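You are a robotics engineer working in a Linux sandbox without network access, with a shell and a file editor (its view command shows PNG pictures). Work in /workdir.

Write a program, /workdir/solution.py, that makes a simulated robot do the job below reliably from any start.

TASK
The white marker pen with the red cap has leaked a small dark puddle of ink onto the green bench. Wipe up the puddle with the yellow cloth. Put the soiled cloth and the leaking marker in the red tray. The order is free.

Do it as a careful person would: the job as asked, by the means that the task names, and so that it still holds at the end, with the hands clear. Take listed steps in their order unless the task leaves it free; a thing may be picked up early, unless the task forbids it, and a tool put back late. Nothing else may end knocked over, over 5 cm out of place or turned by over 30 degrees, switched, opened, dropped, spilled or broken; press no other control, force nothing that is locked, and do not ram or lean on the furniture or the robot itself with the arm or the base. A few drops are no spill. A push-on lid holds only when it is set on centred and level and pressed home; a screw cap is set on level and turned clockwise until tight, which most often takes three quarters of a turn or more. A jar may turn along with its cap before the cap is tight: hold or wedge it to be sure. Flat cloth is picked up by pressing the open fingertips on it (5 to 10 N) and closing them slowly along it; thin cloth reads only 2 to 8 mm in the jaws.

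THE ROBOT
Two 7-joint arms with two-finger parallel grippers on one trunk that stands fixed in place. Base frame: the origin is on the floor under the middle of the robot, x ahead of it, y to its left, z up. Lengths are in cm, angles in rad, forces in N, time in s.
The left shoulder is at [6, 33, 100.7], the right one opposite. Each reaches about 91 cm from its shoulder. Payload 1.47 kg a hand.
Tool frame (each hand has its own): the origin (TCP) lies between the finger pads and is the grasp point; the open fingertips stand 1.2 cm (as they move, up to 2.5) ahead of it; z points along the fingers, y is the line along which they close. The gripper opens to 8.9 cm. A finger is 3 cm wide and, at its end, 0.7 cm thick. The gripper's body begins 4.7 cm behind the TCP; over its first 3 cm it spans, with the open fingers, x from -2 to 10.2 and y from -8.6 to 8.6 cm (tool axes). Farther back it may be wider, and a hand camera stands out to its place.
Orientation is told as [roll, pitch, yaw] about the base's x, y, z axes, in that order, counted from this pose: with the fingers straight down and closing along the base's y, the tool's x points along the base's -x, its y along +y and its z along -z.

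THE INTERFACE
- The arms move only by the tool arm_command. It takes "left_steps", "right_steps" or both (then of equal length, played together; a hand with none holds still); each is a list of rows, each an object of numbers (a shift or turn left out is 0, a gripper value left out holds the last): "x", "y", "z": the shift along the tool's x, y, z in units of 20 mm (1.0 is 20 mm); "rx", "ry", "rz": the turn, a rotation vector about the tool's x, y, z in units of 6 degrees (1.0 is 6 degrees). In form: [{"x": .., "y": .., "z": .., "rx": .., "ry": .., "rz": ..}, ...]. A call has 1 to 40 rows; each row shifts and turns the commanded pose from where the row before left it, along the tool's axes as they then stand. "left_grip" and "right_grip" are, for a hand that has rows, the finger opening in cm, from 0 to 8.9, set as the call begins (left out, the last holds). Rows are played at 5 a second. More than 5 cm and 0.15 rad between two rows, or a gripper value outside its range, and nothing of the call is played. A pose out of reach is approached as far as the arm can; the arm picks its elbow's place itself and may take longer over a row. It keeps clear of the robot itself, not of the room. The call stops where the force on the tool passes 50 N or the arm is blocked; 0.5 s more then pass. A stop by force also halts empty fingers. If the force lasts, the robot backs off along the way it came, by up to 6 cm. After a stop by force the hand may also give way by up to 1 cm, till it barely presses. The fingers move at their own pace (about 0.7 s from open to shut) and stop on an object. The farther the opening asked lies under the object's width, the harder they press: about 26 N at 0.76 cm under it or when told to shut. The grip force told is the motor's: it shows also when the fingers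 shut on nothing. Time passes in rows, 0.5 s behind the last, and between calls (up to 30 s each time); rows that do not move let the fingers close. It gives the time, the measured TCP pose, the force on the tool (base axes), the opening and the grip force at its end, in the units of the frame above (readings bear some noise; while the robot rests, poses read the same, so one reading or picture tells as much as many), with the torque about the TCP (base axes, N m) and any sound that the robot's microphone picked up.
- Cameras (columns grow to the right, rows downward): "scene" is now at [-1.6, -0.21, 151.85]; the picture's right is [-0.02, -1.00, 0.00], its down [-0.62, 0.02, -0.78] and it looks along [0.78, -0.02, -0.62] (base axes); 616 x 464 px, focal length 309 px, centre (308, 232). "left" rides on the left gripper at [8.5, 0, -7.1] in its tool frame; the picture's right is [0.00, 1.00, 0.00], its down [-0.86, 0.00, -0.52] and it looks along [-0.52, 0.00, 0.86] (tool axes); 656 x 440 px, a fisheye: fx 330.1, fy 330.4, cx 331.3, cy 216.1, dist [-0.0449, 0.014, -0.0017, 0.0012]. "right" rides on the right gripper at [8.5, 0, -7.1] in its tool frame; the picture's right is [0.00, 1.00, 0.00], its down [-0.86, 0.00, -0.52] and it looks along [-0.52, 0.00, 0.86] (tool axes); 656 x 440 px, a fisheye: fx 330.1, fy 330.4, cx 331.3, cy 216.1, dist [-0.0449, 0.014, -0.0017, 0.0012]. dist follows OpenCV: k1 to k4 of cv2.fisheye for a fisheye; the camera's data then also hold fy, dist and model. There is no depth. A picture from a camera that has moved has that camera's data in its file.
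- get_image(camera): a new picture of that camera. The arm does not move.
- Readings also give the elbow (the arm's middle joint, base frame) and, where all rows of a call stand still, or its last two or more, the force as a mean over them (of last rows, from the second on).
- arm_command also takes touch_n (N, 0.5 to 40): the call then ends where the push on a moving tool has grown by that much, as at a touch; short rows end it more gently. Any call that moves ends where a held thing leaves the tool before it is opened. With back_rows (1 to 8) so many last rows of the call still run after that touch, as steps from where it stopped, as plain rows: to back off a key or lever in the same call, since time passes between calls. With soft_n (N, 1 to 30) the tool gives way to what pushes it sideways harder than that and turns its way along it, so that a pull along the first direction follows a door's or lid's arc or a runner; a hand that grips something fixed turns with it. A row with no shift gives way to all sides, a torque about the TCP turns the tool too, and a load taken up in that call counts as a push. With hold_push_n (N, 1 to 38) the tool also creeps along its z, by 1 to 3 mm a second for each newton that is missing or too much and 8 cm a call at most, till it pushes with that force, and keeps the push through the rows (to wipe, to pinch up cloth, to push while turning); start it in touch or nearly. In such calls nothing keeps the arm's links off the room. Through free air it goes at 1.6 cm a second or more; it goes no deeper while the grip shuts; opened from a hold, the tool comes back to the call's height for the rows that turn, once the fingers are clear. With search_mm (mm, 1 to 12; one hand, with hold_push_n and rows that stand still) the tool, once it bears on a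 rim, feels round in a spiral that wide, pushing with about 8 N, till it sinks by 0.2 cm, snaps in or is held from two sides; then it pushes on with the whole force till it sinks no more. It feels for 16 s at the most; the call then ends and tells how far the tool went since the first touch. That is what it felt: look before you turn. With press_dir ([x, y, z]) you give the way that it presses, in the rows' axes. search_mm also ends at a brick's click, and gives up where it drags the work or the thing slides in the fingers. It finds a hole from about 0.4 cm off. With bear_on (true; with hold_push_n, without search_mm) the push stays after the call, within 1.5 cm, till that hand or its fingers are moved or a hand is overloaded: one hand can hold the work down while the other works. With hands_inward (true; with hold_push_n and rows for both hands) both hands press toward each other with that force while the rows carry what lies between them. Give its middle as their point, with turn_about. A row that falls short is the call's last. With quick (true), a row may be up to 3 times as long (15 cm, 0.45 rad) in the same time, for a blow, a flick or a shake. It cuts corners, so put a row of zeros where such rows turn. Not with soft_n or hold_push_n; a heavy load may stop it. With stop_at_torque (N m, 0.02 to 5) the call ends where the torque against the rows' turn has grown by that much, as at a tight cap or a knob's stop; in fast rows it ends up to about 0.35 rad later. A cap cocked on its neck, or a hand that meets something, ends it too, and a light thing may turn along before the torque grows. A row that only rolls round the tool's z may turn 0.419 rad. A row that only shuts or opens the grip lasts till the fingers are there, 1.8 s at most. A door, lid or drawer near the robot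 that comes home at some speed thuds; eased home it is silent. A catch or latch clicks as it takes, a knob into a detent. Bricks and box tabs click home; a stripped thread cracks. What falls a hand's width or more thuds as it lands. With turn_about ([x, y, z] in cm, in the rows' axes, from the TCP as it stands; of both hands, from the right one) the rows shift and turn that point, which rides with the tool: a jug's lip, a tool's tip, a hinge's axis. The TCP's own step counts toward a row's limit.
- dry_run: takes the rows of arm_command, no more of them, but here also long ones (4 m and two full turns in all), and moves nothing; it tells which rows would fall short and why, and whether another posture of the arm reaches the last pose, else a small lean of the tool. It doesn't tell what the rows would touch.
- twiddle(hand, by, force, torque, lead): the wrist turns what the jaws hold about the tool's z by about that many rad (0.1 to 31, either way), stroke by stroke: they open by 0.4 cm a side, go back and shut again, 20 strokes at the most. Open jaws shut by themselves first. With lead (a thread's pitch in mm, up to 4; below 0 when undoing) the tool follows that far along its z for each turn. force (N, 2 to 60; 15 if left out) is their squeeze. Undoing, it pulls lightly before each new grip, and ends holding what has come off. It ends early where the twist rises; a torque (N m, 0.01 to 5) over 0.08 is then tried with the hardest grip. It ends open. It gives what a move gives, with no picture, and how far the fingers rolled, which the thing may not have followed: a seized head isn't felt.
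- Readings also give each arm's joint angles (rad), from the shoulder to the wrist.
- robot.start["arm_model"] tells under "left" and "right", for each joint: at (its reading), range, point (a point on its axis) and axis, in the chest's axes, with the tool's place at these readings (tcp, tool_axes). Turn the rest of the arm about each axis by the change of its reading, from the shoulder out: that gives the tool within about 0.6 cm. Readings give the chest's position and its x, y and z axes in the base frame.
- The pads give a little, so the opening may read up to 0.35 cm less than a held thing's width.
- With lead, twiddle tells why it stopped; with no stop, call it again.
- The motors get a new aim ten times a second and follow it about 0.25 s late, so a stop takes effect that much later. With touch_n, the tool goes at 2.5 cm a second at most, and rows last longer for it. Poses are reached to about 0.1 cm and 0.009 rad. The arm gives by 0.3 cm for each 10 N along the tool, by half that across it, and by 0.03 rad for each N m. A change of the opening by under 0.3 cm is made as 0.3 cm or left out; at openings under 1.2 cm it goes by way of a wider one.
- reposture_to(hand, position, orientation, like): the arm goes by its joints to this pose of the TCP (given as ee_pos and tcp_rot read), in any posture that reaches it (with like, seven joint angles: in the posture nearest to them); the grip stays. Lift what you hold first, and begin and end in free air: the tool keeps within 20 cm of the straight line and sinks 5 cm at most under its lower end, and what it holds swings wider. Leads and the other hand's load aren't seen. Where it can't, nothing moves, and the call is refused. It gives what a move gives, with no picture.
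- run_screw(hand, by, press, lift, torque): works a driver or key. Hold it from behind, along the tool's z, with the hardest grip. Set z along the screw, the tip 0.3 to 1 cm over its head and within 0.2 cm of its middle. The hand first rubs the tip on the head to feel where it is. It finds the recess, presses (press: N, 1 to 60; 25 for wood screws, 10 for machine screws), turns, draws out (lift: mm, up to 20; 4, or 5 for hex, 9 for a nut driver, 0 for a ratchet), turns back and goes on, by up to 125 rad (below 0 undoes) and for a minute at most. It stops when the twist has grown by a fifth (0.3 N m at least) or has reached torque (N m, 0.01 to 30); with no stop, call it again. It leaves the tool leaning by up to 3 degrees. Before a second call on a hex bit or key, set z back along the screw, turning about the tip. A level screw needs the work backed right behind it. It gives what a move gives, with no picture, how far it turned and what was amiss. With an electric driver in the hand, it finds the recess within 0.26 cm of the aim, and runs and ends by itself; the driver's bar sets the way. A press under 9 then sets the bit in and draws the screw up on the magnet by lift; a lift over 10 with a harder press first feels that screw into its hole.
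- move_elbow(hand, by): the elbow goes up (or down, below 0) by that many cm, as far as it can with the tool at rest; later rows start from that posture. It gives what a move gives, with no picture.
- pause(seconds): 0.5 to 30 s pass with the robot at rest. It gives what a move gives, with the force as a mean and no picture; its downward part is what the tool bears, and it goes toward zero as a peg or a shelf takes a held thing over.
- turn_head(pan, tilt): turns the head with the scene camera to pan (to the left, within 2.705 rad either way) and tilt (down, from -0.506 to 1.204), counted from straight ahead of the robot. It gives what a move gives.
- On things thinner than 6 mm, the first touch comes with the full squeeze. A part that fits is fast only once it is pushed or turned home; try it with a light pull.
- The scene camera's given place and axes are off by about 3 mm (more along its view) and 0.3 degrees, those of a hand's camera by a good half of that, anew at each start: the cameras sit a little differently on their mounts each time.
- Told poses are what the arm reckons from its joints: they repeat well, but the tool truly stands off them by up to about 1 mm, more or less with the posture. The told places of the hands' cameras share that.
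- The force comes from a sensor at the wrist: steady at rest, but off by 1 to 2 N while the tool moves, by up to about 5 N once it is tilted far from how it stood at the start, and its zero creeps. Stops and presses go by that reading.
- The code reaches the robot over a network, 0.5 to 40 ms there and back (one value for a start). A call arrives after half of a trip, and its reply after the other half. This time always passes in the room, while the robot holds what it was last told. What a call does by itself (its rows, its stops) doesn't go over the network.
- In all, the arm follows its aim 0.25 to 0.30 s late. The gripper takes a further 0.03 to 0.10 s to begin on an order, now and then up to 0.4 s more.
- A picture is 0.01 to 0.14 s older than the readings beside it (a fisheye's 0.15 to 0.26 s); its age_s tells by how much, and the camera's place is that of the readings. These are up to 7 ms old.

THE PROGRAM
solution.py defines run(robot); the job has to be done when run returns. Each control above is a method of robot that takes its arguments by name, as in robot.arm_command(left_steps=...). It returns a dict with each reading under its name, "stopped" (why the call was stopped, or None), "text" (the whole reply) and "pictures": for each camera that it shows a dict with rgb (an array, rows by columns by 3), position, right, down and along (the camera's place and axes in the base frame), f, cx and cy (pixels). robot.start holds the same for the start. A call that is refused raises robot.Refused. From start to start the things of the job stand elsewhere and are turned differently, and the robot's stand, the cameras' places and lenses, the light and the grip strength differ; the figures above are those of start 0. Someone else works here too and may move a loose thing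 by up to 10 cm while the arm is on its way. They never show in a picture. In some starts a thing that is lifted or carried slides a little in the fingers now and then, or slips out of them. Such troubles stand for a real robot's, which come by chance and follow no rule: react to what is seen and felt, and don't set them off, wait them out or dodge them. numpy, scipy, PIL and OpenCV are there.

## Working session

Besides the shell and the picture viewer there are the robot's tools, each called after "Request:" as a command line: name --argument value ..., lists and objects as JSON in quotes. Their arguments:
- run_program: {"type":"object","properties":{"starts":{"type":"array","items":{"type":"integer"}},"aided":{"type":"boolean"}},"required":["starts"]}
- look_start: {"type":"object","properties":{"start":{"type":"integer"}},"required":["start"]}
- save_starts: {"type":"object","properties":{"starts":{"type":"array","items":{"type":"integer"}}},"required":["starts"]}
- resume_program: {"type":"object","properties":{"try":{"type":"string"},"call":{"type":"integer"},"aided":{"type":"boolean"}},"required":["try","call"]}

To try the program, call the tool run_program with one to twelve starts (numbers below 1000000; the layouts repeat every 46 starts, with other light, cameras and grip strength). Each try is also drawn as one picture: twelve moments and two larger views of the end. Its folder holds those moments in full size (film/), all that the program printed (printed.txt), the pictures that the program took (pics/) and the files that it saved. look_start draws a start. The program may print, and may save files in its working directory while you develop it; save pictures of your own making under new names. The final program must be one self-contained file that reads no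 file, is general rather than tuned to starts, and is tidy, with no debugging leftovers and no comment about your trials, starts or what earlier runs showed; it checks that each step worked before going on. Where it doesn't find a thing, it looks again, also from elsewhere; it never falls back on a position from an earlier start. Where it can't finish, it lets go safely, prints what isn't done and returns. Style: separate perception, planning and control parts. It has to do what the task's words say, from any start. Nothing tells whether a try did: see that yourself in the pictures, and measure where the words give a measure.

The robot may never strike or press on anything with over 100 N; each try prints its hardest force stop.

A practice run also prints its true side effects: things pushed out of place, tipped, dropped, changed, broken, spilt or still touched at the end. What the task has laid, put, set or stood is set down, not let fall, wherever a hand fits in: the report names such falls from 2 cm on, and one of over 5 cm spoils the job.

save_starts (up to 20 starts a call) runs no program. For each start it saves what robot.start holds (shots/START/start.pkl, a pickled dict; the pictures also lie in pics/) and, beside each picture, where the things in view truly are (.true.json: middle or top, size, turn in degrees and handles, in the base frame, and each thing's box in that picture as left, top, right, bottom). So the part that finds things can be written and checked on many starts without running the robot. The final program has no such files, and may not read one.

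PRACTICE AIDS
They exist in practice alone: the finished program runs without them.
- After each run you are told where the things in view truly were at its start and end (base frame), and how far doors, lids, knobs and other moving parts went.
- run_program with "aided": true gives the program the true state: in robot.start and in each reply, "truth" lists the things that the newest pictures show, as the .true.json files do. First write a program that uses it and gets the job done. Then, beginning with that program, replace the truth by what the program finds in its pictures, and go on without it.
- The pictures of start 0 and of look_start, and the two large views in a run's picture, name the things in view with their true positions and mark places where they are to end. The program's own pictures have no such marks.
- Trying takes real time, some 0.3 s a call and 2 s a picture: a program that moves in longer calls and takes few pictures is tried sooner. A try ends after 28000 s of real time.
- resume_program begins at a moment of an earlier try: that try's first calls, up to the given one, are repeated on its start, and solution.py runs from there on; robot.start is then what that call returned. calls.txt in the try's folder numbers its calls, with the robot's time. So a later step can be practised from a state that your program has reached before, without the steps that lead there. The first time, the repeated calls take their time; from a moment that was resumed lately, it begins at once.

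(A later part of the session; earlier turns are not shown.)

```bash
cd /workdir && ls runs | tail -20 && wc -l src/*.py && cp -r src keep/src_v3 && cat src/a_head.py src/b_perception.py
```

```text
009_start26
009_start27
009_start3
009_start33
009_start4
009_start5
009_start9
010_start9
011_start10
011_start11
011_start12
011_start17
011_start22
011_start26
011_start3
011_start5
011_start6
011_start7
011_start8
011_start9
   40 src/a_head.py
  327 src/b_perception.py
  355 src/c_planning.py
  161 src/d_control.py
  485 src/e_job.py
 1368 total
"""Wipe up the ink with the cloth; put the cloth and the marker in the red tray.

Perception flattens camera pictures onto level planes and finds the things by
colour and size. Planning chooses hand poses that are in reach and clear of the
containers. Control turns poses into arm rows. The job ties these together and
checks every step. Lengths are in cm, angles in rad, all in the base frame.
"""
from dataclasses import dataclass, replace
from itertools import combinations, product

import cv2
import numpy as np
from scipy import ndimage
from scipy.spatial.transform import Rotation

TRAY_LENGTH, TRAY_WIDTH, TRAY_HEIGHT = 22.0, 19.0, 5.5
TRAY_WALL, TRAY_FLOOR = 1.2, 0.3
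BIN_HEIGHT, BIN_LIP, BIN_HEAP = 7.5, 0.4, 17.0
MARKER_LENGTH, MARKER_RADIUS = 13.5, 0.9
BARREL_LENGTH, BARREL_SHIFT = 7.7, 1.9
FINGERTIP = 2.45
UP = np.array([0.0, 0.0, 1.0])


def heading(angle):
    return np.array([np.cos(angle), np.sin(angle)])


def bearing(vector):
    return float(np.arctan2(vector[1], vector[0]))


def at_height(xy, z):
    return np.array([xy[0], xy[1], z], float)


def distance(a, b):
    return float(np.linalg.norm(np.subtract(a, b)))


# ---------------------------------------------------------------- perception

class Grid:
    """A level raster whose columns run along x and whose rows run along y."""

    def __init__(self, centre, half, cell):
        self.cell = cell
        self.origin = np.subtract(centre, half).astype(float)
        columns, rows = (2 * np.broadcast_to(half, 2) / cell).astype(int) + 1
        self.shape = (rows, columns)
        self.xy = self.world(np.dstack(np.meshgrid(np.arange(columns), np.arange(rows))))

    def world(self, index):
        return self.origin + np.asarray(index, float) * self.cell

    def sample(self, layer, xy):
        index = np.moveaxis((np.asarray(xy) - self.origin) / self.cell, -1, 0)
        values = ndimage.map_coordinates(np.asarray(layer, np.float32), index[::-1].reshape(2, -1),
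                                         order=1, mode='nearest')
        return values.reshape(index.shape[1:])

    def signed_distance(self, mask):
        """Distance to the mask's edge, negative inside it."""
        def depth(area):
            return np.maximum(cv2.distanceTransform(area.astype(np.uint8), cv2.DIST_L2, 5) - 0.5, 0)
        return np.clip((depth(~mask) - depth(mask)) * self.cell, -99, 99)

    def grown(self, mask, by):
        return self.signed_distance(mask) <= by

    def area(self, mask):
        return float(np.count_nonzero(mask)) * self.cell ** 2

    def blobs(self, mask, least, most=np.inf):
        count, labels, stats, _ = cv2.connectedComponentsWithStats(mask.astype(np.uint8))
        areas = stats[:, cv2.CC_STAT_AREA] * self.cell ** 2
        return [labels == i for i in range(1, count) if least <= areas[i] <= most]


WORK_AREA = Grid((58.0, 0.0), (46.0, 66.0), 0.25)


class Colours:
    """Colour classes of a picture."""

    def __init__(self, rgb, seen):
        red, green, blue = np.moveaxis(rgb.astype(np.float32), -1, 0)
        hue, saturation, value = np.moveaxis(cv2.cvtColor(rgb, cv2.COLOR_RGB2HSV), -1, 0)
        self.seen = seen
        self.value = value
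        self.greenness = green - red
        self.green = (green - red > np.maximum(8, 0.09 * green)) & (blue < 1.08 * green)
        self.red = ((hue <= 8) | (hue >= 172)) & (saturation > 100) & (value > 40)
        self.blue = (hue > 98) & (hue < 120) & (saturation > 130) & (value > 30)
        self.yellow = (hue >= 16) & (hue <= 32) & (saturation > 85) & (value > 60)
        self.bright_yellow = self.yellow & (hue >= 19) & (saturation > 135)
        self.white = (saturation < 75) & (value > 90) & (green - red < 0.05 * green)
        self.dark = seen & (value < 45) & ~self.green & ~self.red & ~self.blue


class View:
    """A picture with the place and lens of its camera."""

    def __init__(self, picture):
        self.camera = picture
        self.rgb = cv2.GaussianBlur(np.ascontiguousarray(picture['rgb'], np.uint8), (0, 0), 0.7)
        self.position = np.array(picture['position'], float)
        self.axes = np.array([picture['right'], picture['down'], picture['along']], float)

    def project(self, points):
        camera = self.camera
        x, y, z = np.moveaxis((points - self.position) @ self.axes.T, -1, 0)
        radius = np.hypot(x, y) + 1e-9
        angle = np.arctan2(radius, z)
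        if camera.get('model') == 'fisheye':
            bent = angle * np.polyval([*camera['dist'][::-1], 1.0], angle ** 2)
        else:
            bent = np.tan(np.minimum(angle, 1.2))
        column = camera['cx'] + camera['f'] * bent * x / radius
        row = camera['cy'] + camera.get('fy', camera['f']) * bent * y / radius
        column[angle > 1.03] = -9
        return column.astype(np.float32), row.astype(np.float32)

    def colours_at(self, points):
        column, row = self.project(points)
        rows, columns = self.rgb.shape[:2]
        seen = (column >= 0) & (column <= columns - 1) & (row >= 0) & (row <= rows - 1)
        rgb = cv2.remap(self.rgb, column, row, cv2.INTER_LINEAR)
        rgb[~seen] = 0
        return Colours(rgb, seen)

    def flatten(self, grid, z):
        """The picture as it falls on the level plane at height z."""
        return self.colours_at(np.dstack([grid.xy, np.full(grid.shape, z)]))


@dataclass
class Tray:
    centre: np.ndarray
    angle: float

    def signed_distance(self, xy):
        """Distance to the rim's outer edge, negative inside it."""
        axes = np.array([heading(self.angle), heading(self.angle + np.pi / 2)])
        beyond = np.abs((xy - self.centre) @ axes.T) - (TRAY_LENGTH / 2, TRAY_WIDTH / 2)
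        return np.linalg.norm(np.maximum(beyond, 0), axis=-1) + np.minimum(beyond.max(-1), 0)


@dataclass
class Marker:
    centre: np.ndarray
    angle: float

    def along(self, offsets):
        """Points on the axis; the cap lies at positive offsets."""
        return self.centre + np.multiply.outer(offsets, heading(self.angle))


@dataclass
class Patch:
    """Something flat on the bench, as the points that it covers."""
    points: np.ndarray
    cell: float

    @property
    def centre(self):
        return self.points.mean(0)

    @property
    def area(self):
        return len(self.points) * self.cell ** 2

    def mask(self, grid):
        index = np.rint((self.points - grid.origin) / grid.cell).astype(int)
        index = index[((index >= 0) & (index < grid.shape[::-1])).all(1)]
        mask = np.zeros(grid.shape, bool)
        mask[index[:, 1], index[:, 0]] = True
        return grid.grown(mask, self.cell / 2)


def convex_fill(mask):
    filled = np.zeros(mask.shape, np.uint8)
    if mask.any():
        cv2.fillConvexPoly(filled, cv2.convexHull(cv2.findNonZero(mask.astype(np.uint8))), 1)
    return filled > 0


def find_bench_height(views):
    """The height at which the views agree best on where the bench is bare."""
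    def agreement(grid, z):
        flats = [view.flatten(grid, z) for view in views]
        same = differing = 0
        for a, b in combinations(flats, 2):
            same += np.count_nonzero(a.bright_yellow & b.bright_yellow)
            differing += np.count_nonzero(a.bright_yellow & b.green | a.green & b.bright_yellow)
        return same / (same + differing + 30 / grid.cell ** 2)

    coarse = Grid((58.0, 0.0), (46.0, 66.0), 1.0)
    rough = max(np.arange(55.0, 96.0, 1.5), key=lambda z: agreement(coarse, z))
    fine = Grid((58.0, 0.0), (46.0, 66.0), 0.4)
    height = max(rough + np.arange(-1.5, 1.6, 0.25), key=lambda z: agreement(fine, z))
    return float(height) if agreement(fine, height) > 0.5 else None


def find_tray(views, bench, known=None):
    """Fits the rim's rectangle to what is red both at rim height and at the bench.

    A known tray is kept unless the views clearly speak for another place.
    """
    grid = WORK_AREA
    red, bare = np.zeros(grid.shape, bool), np.zeros(grid.shape, bool)
    for view in views:
        rim, foot = view.flatten(grid, bench + TRAY_HEIGHT), view.flatten(grid, bench)
        red |= rim.red & grid.grown(foot.red, 1.0)
        bare |= rim.green | grid.grown(foot.green, -1.0)
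    blobs = grid.blobs(red & ~bare, 40)
    if not blobs:
        return None
    evidence = np.where(bare, -1.0, red).astype(np.float32)
    middle = grid.xy[max(blobs, key=np.count_nonzero)].mean(0)
    local = Grid((0.0, 0.0), 24.0, 0.25)
    box = (int(TRAY_LENGTH / local.cell) + 1, int(TRAY_WIDTH / local.cell) + 1)

    def fit(angle):
        axes = np.array([heading(angle), heading(angle + np.pi / 2)])
        score = cv2.blur(grid.sample(evidence, middle + local.xy @ axes), box, borderType=cv2.BORDER_CONSTANT)
        return Tray(middle + local.xy[score >= score.max() - 0.002].mean(0) @ axes, angle)

    def support(tray):
        return float(evidence[tray.signed_distance(grid.xy) < 0].mean())

    rough = max(map(fit, np.radians(np.arange(0, 180, 6))), key=support)
    tray = max(map(fit, rough.angle + np.radians(np.arange(-4, 5))), key=support)
    if support(tray) < 0.42:
        return None
    return known if known and support(known) > support(tray) - 0.07 else tray


def find_bins(view, bench):
    """The footprint of the blue bins on WORK_AREA."""
    def silhouette(z):
        blue = view.flatten(WORK_AREA, z).blue
        return convex_fill(np.any(WORK_AREA.blobs(blue, 12) or [blue & False], axis=0))
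    return silhouette(bench + BIN_HEIGHT) & WORK_AREA.grown(silhouette(bench), BIN_LIP)


def find_marker(view, z, tray=None):
    """A white barrel whose axis lies at height z, with a red cap at one end."""
    flat = view.flatten(WORK_AREA, z)
    found = []
    for blob in WORK_AREA.blobs(flat.white, 4, 24):
        grid = Grid(WORK_AREA.xy[blob].mean(0), 11.0, 0.1)
        found.append(measure_marker(grid, view.flatten(grid, z), tray))
    found = [pair for pair in found if pair]
    return max(found, key=lambda pair: pair[0])[1] if found else None


def measure_marker(grid, flat, tray):
    """Score and pose of the white blob in the middle of the grid, if it is the marker."""
    middle = grid.xy.mean((0, 1))
    blobs = grid.blobs(ndimage.binary_fill_holes(flat.white), 4, 24)
    if not blobs:
        return None
    points = min((grid.xy[blob] for blob in blobs), key=lambda p: distance(p.mean(0), middle))
    centre = points.mean(0)
    spread, axes = np.linalg.eigh(np.cov(points.T))
    width, length = np.sqrt(12 * spread)
    if not (5.5 < length < 9.5 and 1.0 < width < 2.7):
        return None
    across, along = axes.T

    def share(layer, lengthwise, sideways):
        spots = [centre + a * along + b * across for a, b in product(lengthwise, sideways)]
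        return float(grid.sample(layer, np.array(spots)).mean())

    def cap_likeness(side):
        stretch = side * (length / 2 + np.linspace(1.2, 3.8, 8))
        return share(flat.red, stretch, (-0.3, 0, 0.3)), share(flat.red, stretch, (-1.8, 1.8))

    side = max((1, -1), key=lambda s: np.dot(cap_likeness(s), (1, -0.6)))
    cap, red_beside_cap = cap_likeness(side)
    in_tray = tray is not None and tray.signed_distance(centre) < -2.0
    red_beside_barrel = share(flat.red, np.linspace(-3, 3, 7), (-1.6, 1.6))
    if cap < 0.6 or (not in_tray and max(red_beside_cap, red_beside_barrel) > 0.55):
        return None
    shift = 0.0 if in_tray else BARREL_SHIFT
    return cap - 0.2 * abs(length - BARREL_LENGTH), Marker(centre + side * along * shift, bearing(side * along))


def find_marker_shift(view, ends):
    """How far the marker lies, towards its cap, from where these two ends are expected."""
    axis = (ends[1] - ends[0]) / distance(*ends)
    offsets = np.arange(-14.0, 14.0, 0.1)
    strip = view.colours_at(ends.mean(0) + offsets[None, :, None] * axis)

    def agreement(shift):
        barrel = np.abs(offsets - shift + BARREL_SHIFT) < BARREL_LENGTH / 2
        return np.count_nonzero(strip.seen & (strip.white == barrel)) - 2 * abs(shift)
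    return float(max(np.arange(-8.0, 8.1, 0.25), key=agreement))


def find_cloth(view, z):
    """The largest piece of yellow that is cloth-sized."""
    flat = view.flatten(WORK_AREA, z)
    blobs = [blob for blob in WORK_AREA.blobs(flat.yellow, 30, 600) if flat.bright_yellow[blob].mean() > 0.4]
    if not blobs:
        return None
    return Patch(WORK_AREA.xy[max(blobs, key=np.count_nonzero)], WORK_AREA.cell)


def islands(flat, least, most):
    """The blobs on WORK_AREA that have green all round them."""
    enclosed = ndimage.binary_fill_holes(flat.green) & ~flat.green
    return [ndimage.binary_fill_holes(blob) for blob in WORK_AREA.blobs(enclosed, least, most)]


def find_blots(view, bench):
    """Compact, partly black islands that have the size of a puddle."""
    flat = view.flatten(WORK_AREA, bench)
    coloured = flat.red | flat.blue | flat.bright_yellow
    return [blob for blob in islands(flat, 5, 32)
            if flat.dark[blob].mean() > 0.15 and coloured[blob].mean() < 0.1
            and WORK_AREA.signed_distance(blob).min() < -1.15]


def find_puddle(views, bench):
    """The blot that two views show in the same place, as only a flat one does."""
    best, puddle = 0.62, None
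    for first, second in combinations([find_blots(view, bench) for view in views], 2):
        for a, b in product(first, second):
            overlap = np.count_nonzero(a & b) / np.count_nonzero(a | b)
            if overlap > best:
                best, puddle = overlap, Patch(WORK_AREA.xy[a | b], WORK_AREA.cell)
    return puddle


def find_bare_bench(views, bench):
    """Where on WORK_AREA some view shows only bench or cloth."""
    flats = [view.flatten(WORK_AREA, bench) for view in views]
    bare = np.any([flat.green | flat.bright_yellow for flat in flats], axis=0)
    return ~np.any(WORK_AREA.blobs(~bare, 1.5), axis=0)


def find_loose_things(views, bench):
    """Where on WORK_AREA any view shows a small island that is darker than a glint."""
    loose = np.zeros(WORK_AREA.shape, bool)
    for view in views:
        flat = view.flatten(WORK_AREA, bench)
        for blob in islands(flat, 1.5, 40):
            around = ndimage.binary_dilation(blob, iterations=3) & ~blob
            if np.percentile(flat.value[blob], 35) < 0.9 * np.median(flat.value[around]):
                loose |= blob
    return loose


def find_ink(view, bench, puddle):
    """The ink that is left about the puddle's place; None if that place is hidden."""
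    grid = Grid(puddle.centre, 7.0, 0.08)
    flat = view.flatten(grid, bench)
    zone = grid.grown(puddle.mask(grid), 1.5)
    if not flat.seen[zone].all() or (flat.yellow | flat.red)[zone].mean() > 0.1:
        return None
    surroundings = cv2.medianBlur(np.ascontiguousarray(flat.value), 31)
    ink = zone & (flat.dark | (flat.value < 0.72 * surroundings))
    return Patch(grid.xy[ink], grid.cell)
```

```bash
cd /workdir && cat src/c_planning.py src/d_control.py
```

```text
# ------------------------------------------------------------------ planning

FINGERS_DOWN = np.diag([-1.0, 1.0, -1.0])
MARKER_OPENING, MARKER_CAGE, CLOTH_OPENING = 3.0, 2.2, 6.0
FIRM_ROLL = np.radians(14)
STANDOFF, RUN_UP = 13.0, 13.0


@dataclass
class Pose:
    """The TCP's place, the hand's unwrapped yaw, and the way and angle that the fingers lean."""
    position: np.ndarray
    yaw: float
    lean: np.ndarray

    def __post_init__(self):
        tilt = Rotation.from_rotvec([self.lean[1], -self.lean[0], 0.0])
        self.axes = (tilt * Rotation.from_rotvec(self.yaw * UP)).as_matrix() @ FINGERS_DOWN

    @classmethod
    def from_axes(cls, position, axes, near_yaw=0.0):
        lean = heading(bearing(axes[:, 2])) * np.arccos(np.clip(-axes[2, 2], -1, 1))
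        upright = Rotation.from_rotvec([-lean[1], lean[0], 0.0]).as_matrix() @ axes
        turn = (bearing(-upright[:, 0]) - near_yaw + np.pi) % (2 * np.pi) - np.pi
        return cls(np.array(position, float), near_yaw + turn, lean)

    @classmethod
    def aimed(cls, point, ahead, yaw, lean):
        """The pose that has the point so far ahead of the TCP."""
        return cls(np.array(point, float), yaw, lean).backed(ahead)

    @property
    def tip(self):
        return self.position + FINGERTIP * self.axes[:, 2]

    @property
    def roll(self):
        """How far one finger stands higher than the other, as an angle."""
        return abs(float(np.arcsin(self.axes[2, 1])))

    def shifted(self, by):
        return replace(self, position=self.position + by)

    def backed(self, by):
        return self.shifted(-by * self.axes[:, 2])

    def backed_to(self, z):
        """Backed out along the fingers until the TCP is no lower than z."""
        return self.backed(max(0.0, z - self.position[2]) / -self.axes[2, 2])

    def towards(self, other, part):
        return Pose(self.position + part * (other.position - self.position),
                    self.yaw + part * (other.yaw - self.yaw), self.lean + part * (other.lean - self.lean))

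    def carry(self, points):
        """Points of the tool frame in the base frame."""
        return points @ self.axes.T + self.position


class Reach:
    """What one arm can get to, judged by its wrist's place and its last joint's range."""

    def __init__(self, side, start):
        model = start['arm_model'][side]
        shoulder, _, _, elbow, wrist = np.array(model['point'])[:5]
        along, _, ahead = (model['tcp'] - wrist) @ np.array(model['tool_axes']).T
        self.outward = 1.0 if side == 'left' else -1.0
        self.shoulder = shoulder + start['chest position']
        self.span = distance(shoulder, elbow) + distance(elbow, wrist) - 1.8
        self.hand_length = abs(ahead)
        self.wrist_offset = np.sqrt(distance(model['tcp'], wrist) ** 2 - ahead ** 2)

    def bearing_of(self, point):
        return bearing(point[:2] - self.shoulder[:2])

    def flange(self, pose):
        return pose.position - self.hand_length * pose.axes[:, 2] - self.shoulder

    def stretch(self, pose):
        """The least distance from the shoulder to the wrist."""
        flange = self.flange(pose)
        lengthwise = flange @ pose.axes[:, 2]
        return np.hypot(lengthwise, np.sqrt(max(flange @ flange - lengthwise ** 2, 0.0)) - self.wrist_offset)

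    def admit(self, pose):
        """The pose with its yaw wound into the last joint's range, or None if out of reach."""
        towards = bearing(self.flange(pose))
        turn = self.outward * (pose.yaw - towards) % (2 * np.pi)
        if not (24 < self.stretch(pose) < self.span and 0.25 < turn < 5.4):
            return None
        return replace(pose, yaw=towards + self.outward * turn)

    def drawn_in(self, pose):
        """The pose moved level towards the shoulder as far as it takes to be in reach."""
        inward = at_height(-heading(self.bearing_of(pose.position)), 0.0)
        poses = (pose.shifted(by * inward) for by in np.arange(0.0, 15.0, 0.5))
        return next((near for near in poses if self.stretch(near) < self.span), pose)

    def aim(self, point, ahead, yaw, least_lean=0.0):
        """The most upright pose in reach that has the point so far ahead of the TCP."""
        outward = heading(self.bearing_of(point))
        poses = (self.admit(Pose.aimed(point, ahead, yaw, outward * lean))
                 for lean in np.arange(least_lean, 0.9, 0.04))
        return next((pose for pose in poses if pose), None)

    def easy_yaw(self, point):
        """A yaw at which the camera looks away from the shoulder."""
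        return self.bearing_of(point) + 0.5 * self.outward

    def high_pose(self, ahead, aside):
        place = self.shoulder + (ahead, aside * self.outward, 8.0)
        return Pose(place, self.easy_yaw(place), np.zeros(2))

    def parking(self):
        return self.high_pose(20.0, 28.0)

    def ready(self):
        return self.high_pose(44.0, -8.0)

    def plain_posture(self, pose):
        """Rough joint angles for the pose with the shoulder facing it and the elbow up."""
        towards = self.bearing_of(pose.position)
        return [-self.outward * towards, 0.1, 0.0, 1.6, 0.0, 1.5, self.outward * (pose.yaw - towards) - np.pi]


def hand_outline(opening):
    """Points on the hand's surface, in the tool frame."""
    finger = [(0.7, FINGERTIP), (1.4, 1.6), (1.5, 0.0), (1.5, -1.5)]
    linkage = [(2.1, -2.3), (3.1, -3.1), (4.1, -3.8), (5.1, -4.4), (4.4, -6.0)]
    points = [(x, side * (opening / 2 + y), z) for side in (-1, 1)
              for part, xs in ((finger, (-1.6, 0, 1.6)), (linkage, (-1.2, 1.2))) for x in xs for y, z in part]
    points += product((-2.4, 2.4), (-5.3, -2.5, 0, 2.5, 5.3), (-4.7,))
    points += product((-3.2, 0, 3.2), (-5.3, 0, 5.3), (-8.0, -11.5, -15.0))
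    points += product((-5.6,), (-1.6, 1.6), (-8.5, -12.0))
    points += product((7.0, 10.3), (-1.7, 1.7), (-5.8, -9.5))
    return np.array(points)


class Room:
    """The bench, the tray's walls and the bins with their heaps, as things to keep clear of."""

    def __init__(self, bench, tray, bins):
        self.bench, self.tray = bench, tray
        self.bin_distance = WORK_AREA.signed_distance(bins)

    def gaps(self, points):
        """How far each point is from the containers."""
        xy, height = points[..., :2], points[..., 2] - self.bench
        to_bin = WORK_AREA.sample(self.bin_distance, xy)
        to_wall = np.abs(self.tray.signed_distance(xy) + TRAY_WALL / 2) - TRAY_WALL / 2
        solids = ((to_wall, TRAY_HEIGHT), (to_bin, BIN_HEIGHT), (to_bin + 0.3, BIN_HEAP))
        return np.min([np.maximum(beside, height - top) for beside, top in solids], axis=0)

    def clearance(self, poses, outline):
        points = np.array([pose.carry(outline) for pose in poses])
        body = points[:, outline[:, 2] < -3.0, 2]
        return min(self.gaps(points).min(), body.min() - self.bench)


def cheapest(options, penalty):
    """Of (cost, choice) pairs, the choice with the least cost plus penalty."""
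    best, least = None, np.inf
    for cost, choice in sorted(options, key=lambda option: option[0]):
        if cost >= least:
            break
        total = cost + penalty(choice)
        if total < least:
            best, least = choice, total
    return best


def crowding(clearance):
    return np.inf if clearance < -0.4 else max(0.0, 1.5 - clearance) + 8 * max(0.0, 0.5 - clearance)


def floor_under(xy, bench, tray):
    return bench + (TRAY_FLOOR if tray.signed_distance(xy) < 0 else 0.0)


def plan_marker_grasp(reach, room, marker, yaw_now, failed):
    """Fingers across the marker, leaning away from whatever stands next to it."""
    outline = hand_outline(MARKER_OPENING)
    floor = floor_under(marker.centre, room.bench, room.tray)
    axis = at_height(heading(marker.angle), 0.0)
    options = []
    for flip, roll, pitch in product((0, np.pi), np.radians(np.arange(-33, 34, 3)),
                                     np.radians(np.arange(-30, 31, 10))):
        axes = Rotation.from_rotvec(roll * axis) * Rotation.from_euler('yz', [pitch, marker.angle + flip])
        axes = axes.as_matrix() @ FINGERS_DOWN
        for offset in np.arange(-4.0, 4.1, 1.0):
            pose = Pose.from_axes(at_height(marker.along(offset), floor + MARKER_RADIUS), axes)
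            pose = reach.admit(pose.backed((pose.carry(outline)[:, 2].min() - floor) / axes[2, 2]))
            if pose:
                cost = 3.5 * abs(roll) + 0.6 * (pose.roll > FIRM_ROLL) + 3 * abs(pitch) + 0.2 * abs(offset)
                cost += 2 * sum(distance(pose.backed(8).position, old.backed(8).position) < 1.2 for old in failed)
                options.append((cost + 0.08 * abs(pose.yaw - yaw_now), pose))
    return cheapest(options, lambda pose: crowding(
        room.clearance([pose.backed(by) for by in (0, 1.5, 3, 5, 8, STANDOFF)], outline)))


def plan_drawing_out(reach, room, grasp, held, loose_distance):
    """The shift along the bench to a near place where an upright hand can take the marker."""
    outline = hand_outline(MARKER_OPENING)
    both = np.vstack([outline, held])
    upright = Pose.aimed(grasp.tip, FINGERTIP, grasp.yaw, np.zeros(2))
    least = min(0.5, room.clearance([grasp], both)) - 0.2
    options = [(0.15 * length, at_height(length * heading(angle), 0.0))
               for length, angle in product(np.arange(2.0, 10.1, 1.0), np.radians(np.arange(0, 360, 15)))]

    def penalty(shift):
        path = [grasp.shifted(part * shift) for part in (0.25, 0.5, 0.75, 1)]
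        if room.clearance(path, both) < least or not reach.admit(path[-1]):
            return np.inf
        to_loose = WORK_AREA.sample(loose_distance, path[-1].carry(held)[:, :2]).min()
        return max(0.0, 1.0 - room.clearance([upright.shifted(shift)], outline)) + max(0.0, 3.5 - to_loose)
    return cheapest(options, penalty)


def plan_marker_placing(reach, room, held, yaw_now):
    """The marker level on the tray's floor, to one side so that the cloth has room.

    held gives points on the marker's axis in the tool frame, from end to end.
    """
    tray, outline = room.tray, hand_outline(MARKER_OPENING)
    axis = (held[-1] - held[0]) / distance(held[-1], held[0])
    below = np.array([0.0, 0.0, 1.0]) - axis[2] * axis
    below /= np.linalg.norm(below)
    in_hand = np.array([axis, np.cross(below, axis), below])
    options = []
    for quarter, aside, roll in product(range(4), np.arange(-4.5, 4.6, 1.5), np.radians(np.arange(-24, 25, 4))):
        angle = tray.angle + quarter * np.pi / 2
        level = at_height(heading(angle), 0.0)
        on_floor = np.array([level, np.cross(-UP, level), -UP]).T
        axes = Rotation.from_rotvec(roll * level).as_matrix() @ on_floor @ in_hand
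        middle = at_height(tray.centre + aside * heading(angle + np.pi / 2),
                           room.bench + TRAY_FLOOR + MARKER_RADIUS + 0.25)
        pose = reach.admit(Pose.from_axes(middle - axes @ held.mean(0), axes))
        if pose:
            pose = pose.shifted(UP * max(0.0, room.bench + TRAY_FLOOR + 0.1 - pose.carry(outline)[:, 2].min()))
            cost = 3 * abs(roll) + 0.3 * (4.5 - abs(aside)) + 0.2 * abs(pose.yaw - yaw_now) + 0.4 * (quarter % 2)
            options.append((cost, pose))

    def penalty(pose):
        if not reach.admit(pose.shifted(7 * UP)):
            return np.inf
        return crowding(room.clearance([pose, pose.shifted(3 * UP)], np.vstack([outline, held])) - 0.6)
    return cheapest(options, penalty)


def plan_low_route(reach, room, start, end, held):
    """Raised poses through which hand and marker pass clear, as low as they can be."""
    outline = np.vstack([hand_outline(2 * MARKER_RADIUS), held])
    for height in (7.5, 10.0, 13.0, 16.0, BIN_HEAP + 3):
        first, last = (reach.drawn_in(pose.backed_to(pose.position[2] + room.bench + height - lowest))
                       for pose, lowest in ((start, start.carry(held)[:, 2].min()), (end, end.carry(held)[:, 2].min())))
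        unturned = reach.drawn_in(replace(first, position=last.position))
        enough = min(1.2, room.clearance([first], outline) - 0.1)
        for route in ([first, last], [first, unturned, last]):
            way = [a.towards(b, part) for a, b in zip(route, route[1:]) for part in np.linspace(0, 1, 25)]
            if room.clearance(way, outline) > enough:
                return route
    return [first, last]


def plan_pinch(reach, room, cloth, loose_distance, yaw_now):
    """Both fingertips flat on the cloth near its middle, and on nothing that lies under it."""
    grid = Grid(cloth.centre, 18.0, cloth.cell)
    depth = -grid.signed_distance(cloth.mask(grid))
    spots = grid.xy[::6, ::6][depth[::6, ::6] > min(2.5, 0.6 * depth.max())]
    outline = hand_outline(CLOTH_OPENING)
    options = []
    for spot, turn in product(spots, np.radians(np.arange(0, 360, 30))):
        yaw = reach.bearing_of(spot) + turn
        cost = 0.25 * distance(spot, cloth.centre) + max(0.0, 6.0 - float(WORK_AREA.sample(loose_distance, spot)))
        options.append((cost + 0.1 * abs(np.sin(turn)), (spot, yaw)))

    def pose_for(spot, yaw):
        outward = heading(yaw) * np.sign(heading(yaw) @ (spot - reach.shoulder[:2]))
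        for lean in np.arange(0.0, 0.68, 0.06):
            tip = at_height(spot, floor_under(spot, room.bench, room.tray) + 1.5 * np.sin(lean))
            pose = reach.admit(Pose.aimed(tip, FINGERTIP, yaw, outward * lean))
            if pose:
                return pose
        return None

    def penalty(choice):
        pose = pose_for(*choice)
        if not pose:
            return np.inf
        clearance = room.clearance([pose, pose.backed(3), pose.backed(8)], outline)
        return 3 * np.linalg.norm(pose.lean) + 0.05 * abs(pose.yaw - yaw_now) + crowding(clearance - 0.5)

    choice = cheapest(options, penalty)
    return pose_for(*choice) if choice else None


def plan_run_up(reach, room, target, bare_distance, loose_distance, yaw_now):
    """The pose beside the ink from which the cloth, broadside on, has the freest way to slide over it."""
    options = []
    for angle, side in product(np.radians(np.arange(0, 360, 6)), (-1, 1)):
        lane = target + np.multiply.outer(np.linspace(-RUN_UP - 3, 3, 14), heading(angle))
        tight = np.maximum(0, 7 - WORK_AREA.sample(bare_distance, lane)) ** 2
        risky = np.maximum(0, 10 - WORK_AREA.sample(loose_distance, lane)) ** 2
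        options.append((tight.mean() + 2 * risky.mean(), (angle, angle + side * np.pi / 2)))

    def pose_for(angle, yaw):
        far_side = target + 3 * heading(reach.bearing_of(target))
        over = reach.aim(at_height(far_side, room.bench), FINGERTIP, yaw)
        beside = at_height(target - RUN_UP * heading(angle), room.bench)
        return over and reach.aim(beside, FINGERTIP, yaw, np.linalg.norm(over.lean))

    def penalty(choice):
        pose = pose_for(*choice)
        if not pose:
            return np.inf
        run = at_height(target - pose.tip[:2], 0.0)
        clearance = room.clearance([pose.shifted(part * run) for part in (0, 0.5, 1)], hand_outline(0.3))
        return 3 * np.linalg.norm(pose.lean) + 0.2 * abs(pose.yaw - yaw_now) + crowding(clearance - 0.5)

    choice = cheapest(options, penalty)
    return pose_for(*choice) if choice else None


def plan_strokes(start, target):
    """From the run-up across the ink, then to and fro and in circles over it."""
    ahead = (target - start) / distance(target, start)
    axes = np.array([ahead, (-ahead[1], ahead[0])])
    strokes = [(2.5, 0.0), (-3.0, 1.2), (2.5, 1.2), (-3.0, -1.2), (2.5, -1.2)]
    circles = [1.8 * heading(angle) for angle in np.arange(0, 6 * np.pi, np.pi / 6)]
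    return target + np.array(strokes + circles + [(-4.0, 0.0)]) @ axes


def plan_cloth_placing(reach, room, spot, yaw_now):
    """Fingertips just over the tray's floor, with the cloth's folds along the tray."""
    tip = at_height(spot, room.bench + TRAY_FLOOR + 2.0)
    poses = [(turn, reach.aim(tip, FINGERTIP, room.tray.angle + turn)) for turn in np.arange(8) * np.pi / 4]
    options = [(abs(np.sin(turn)) + 0.2 * abs(pose.yaw - yaw_now), pose) for turn, pose in poses if pose]
    return cheapest(options, lambda pose: crowding(room.clearance([pose], hand_outline(CLOTH_OPENING)) - 0.6))


def plan_free_spot(reaches, room, bare_distance, near, room_needed):
    """A bare place near the given one that all these arms get to with little lean."""
    spots, free = WORK_AREA.xy[::6, ::6].reshape(-1, 2), bare_distance[::6, ::6].ravel()
    options = [(0.1 * distance(spot, near) + max(0.0, room_needed - width), spot)
               for spot, width in zip(spots, free) if width > room_needed / 2]

    def penalty(spot):
        poses = [reach.aim(at_height(spot, room.bench), FINGERTIP, reach.easy_yaw(spot)) for reach in reaches]
        if not all(poses):
            return np.inf
        clearance = room.clearance(poses, hand_outline(MARKER_OPENING))
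        return 8 * max(np.linalg.norm(pose.lean) for pose in poses) + crowding(clearance - 1.0)
    return cheapest(options, penalty)


# ------------------------------------------------------------------- control

class Setback(Exception):
    """A step did not work; it may be tried again after a new look."""


class Rig:
    """The robot with its newest readings."""

    def __init__(self, robot):
        self.robot = robot
        self.readings = robot.start

    def call(self, control, **arguments):
        """Runs one of the robot's controls; tells why it was stopped, if it was."""
        try:
            self.readings = getattr(self.robot, control)(**arguments)
        except self.robot.Refused as refusal:
            raise Setback(f'a move was refused: {refusal}') from refusal
        return self.readings['stopped']

    def command(self, **arguments):
        return self.call('arm_command', **arguments)

    def view(self, camera):
        return View(self.robot.get_image(camera=camera)['pictures'][camera])

    def head_view(self, point):
        """Turns the head towards a point and takes a picture."""
        sight = point - self.robot.start['pictures']['scene']['position']
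        tilt = np.arctan2(-sight[2], np.hypot(*sight[:2]))
        self.robot.turn_head(pan=bearing(sight), tilt=float(np.clip(tilt, -0.5, 1.2)))
        return self.view('scene')


class Arm:
    """One arm, moved from pose to pose; speeds are in cm a row."""

    ROWS_A_CALL = 40
    TURN_A_ROW = 0.12

    def __init__(self, rig, side):
        self.rig, self.side = rig, side
        self.reach = Reach(side, rig.robot.start)
        self.yaw = 0.0
        self.unwound = False
        self.load = None
        self.least_gap = 0.0

    def reading(self, name):
        return self.rig.readings[f'{self.side}_{name}']

    @property
    def pose(self):
        axes = Rotation.from_euler('xyz', self.reading('tcp_rot')).as_matrix() @ FINGERS_DOWN
        return Pose.from_axes(self.reading('ee_pos'), axes, self.yaw)

    @property
    def gap(self):
        return self.reading('finger_gap')

    def view(self):
        return self.rig.view(self.side)

    def rows_through(self, poses, speed):
        steps = [self.pose]
        for target in poses:
            start = steps[-1]
            turn = abs(target.yaw - start.yaw) + distance(target.lean, start.lean)
            count = int(np.ceil(max(distance(start.position, target.position) / speed, turn / self.TURN_A_ROW, 1e-6)))
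            steps += [start.towards(target, (i + 1) / count) for i in range(count)]
        rows = []
        for before, after in zip(steps, steps[1:]):
            shift = before.axes.T @ (after.position - before.position) / 2.0
            turn = Rotation.from_matrix(before.axes.T @ after.axes).as_rotvec() / np.radians(6)
            rows.append(dict(zip(('x', 'y', 'z', 'rx', 'ry', 'rz'), map(float, (*shift, *turn)))))
        return rows, [step.yaw for step in steps]

    def play(self, rows, yaws=None, opening=None, push=None, touch=None):
        """Plays the rows; tells whether they all ran."""
        options = {}
        if opening is not None:
            options[f'{self.side}_grip'] = float(opening)
        if push:
            options.update(hold_push_n=push, press_dir=[float(part) for part in self.pose.axes.T @ -UP])
        if touch:
            options.update(touch_n=touch)
        batch = self.ROWS_A_CALL if yaws is None or np.ptp(yaws) < 2.8 else 22
        for first in range(0, len(rows), batch):
            stopped = self.rig.command(**{f'{self.side}_steps': rows[first:first + batch]}, **options)
            self.yaw = self.pose.yaw
            if stopped and self.load:
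                self.rig.command(**{f'{self.side}_steps': [{}] * 3})
            self.check_load()
            if stopped:
                return False
        return True

    def check_load(self):
        if self.load and self.gap < self.least_gap:
            lost, self.load = self.load, None
            raise Setback(f'the {lost} slipped out of the {self.side} hand')

    def miss(self, target):
        pose = self.pose
        return distance(pose.position, target.position) + 12 * distance(pose.axes, target.axes)

    def move(self, target, speed=3.5, opening=None, slack=0.35):
        """Goes to the pose through free air and makes sure that it got there."""
        if not target:
            raise Setback(f'a place is out of the {self.side} arm\'s reach')
        for _ in range(2):
            if self.miss(target) < slack and (opening is None or abs(opening - self.gap) < 0.3):
                return
            if not self.play(*self.rows_through([target], speed), opening=opening):
                raise Setback(f'the {self.side} hand was stopped on its way')
        if self.miss(target) > max(slack, 2.5):
            self.unwound = False
            raise Setback(f'the {self.side} hand did not get to its place')

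    def unwind(self):
        """Goes by the joints to the ready pose, in a posture that leaves all of them room to turn."""
        ready = self.reach.ready()
        self.move(self.reach.drawn_in(self.pose.backed_to(ready.position[2])), slack=4.0)
        self.rig.call('reposture_to', hand=self.side, position=ready.position.tolist(),
                      orientation=[0.0, 0.0, ready.yaw], like=self.reach.plain_posture(ready))
        self.yaw, self.unwound = ready.yaw, True

    def feel(self, target, force=4.0, speed=0.5):
        """Goes towards the pose until a touch repeats at one place; tells how far short it ended."""
        short = np.inf
        for _ in range(4):
            arrived = self.play(*self.rows_through([target], speed), touch=force)
            before, short = short, distance(self.pose.position, target.position)
            if arrived or before - short < 0.2:
                break
        return short

    def slide(self, spots, push):
        """Slides the fingertips through the spots while pressing down."""
        pose = self.pose
        poses = [pose.shifted(at_height(spot - pose.tip[:2], 0.0)) for spot in spots]
        self.play([{}] * 4, push=push)
        if not self.play(self.rows_through(poses, 1.0)[0], push=push):
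            raise Setback('the wiping stroke was stopped')

    def set_opening(self, opening, push=None):
        self.play([{}] * 2, opening=opening, push=push)

    def grasp(self, name, least_gap):
        """Takes note of what the shut fingers hold."""
        if self.gap < least_gap:
            raise Setback(f'the {self.side} hand missed the {name}')
        self.load, self.least_gap = name, least_gap

    def release(self, opening):
        self.load = None
        self.set_opening(opening)
        self.play([{}] * 2)
```

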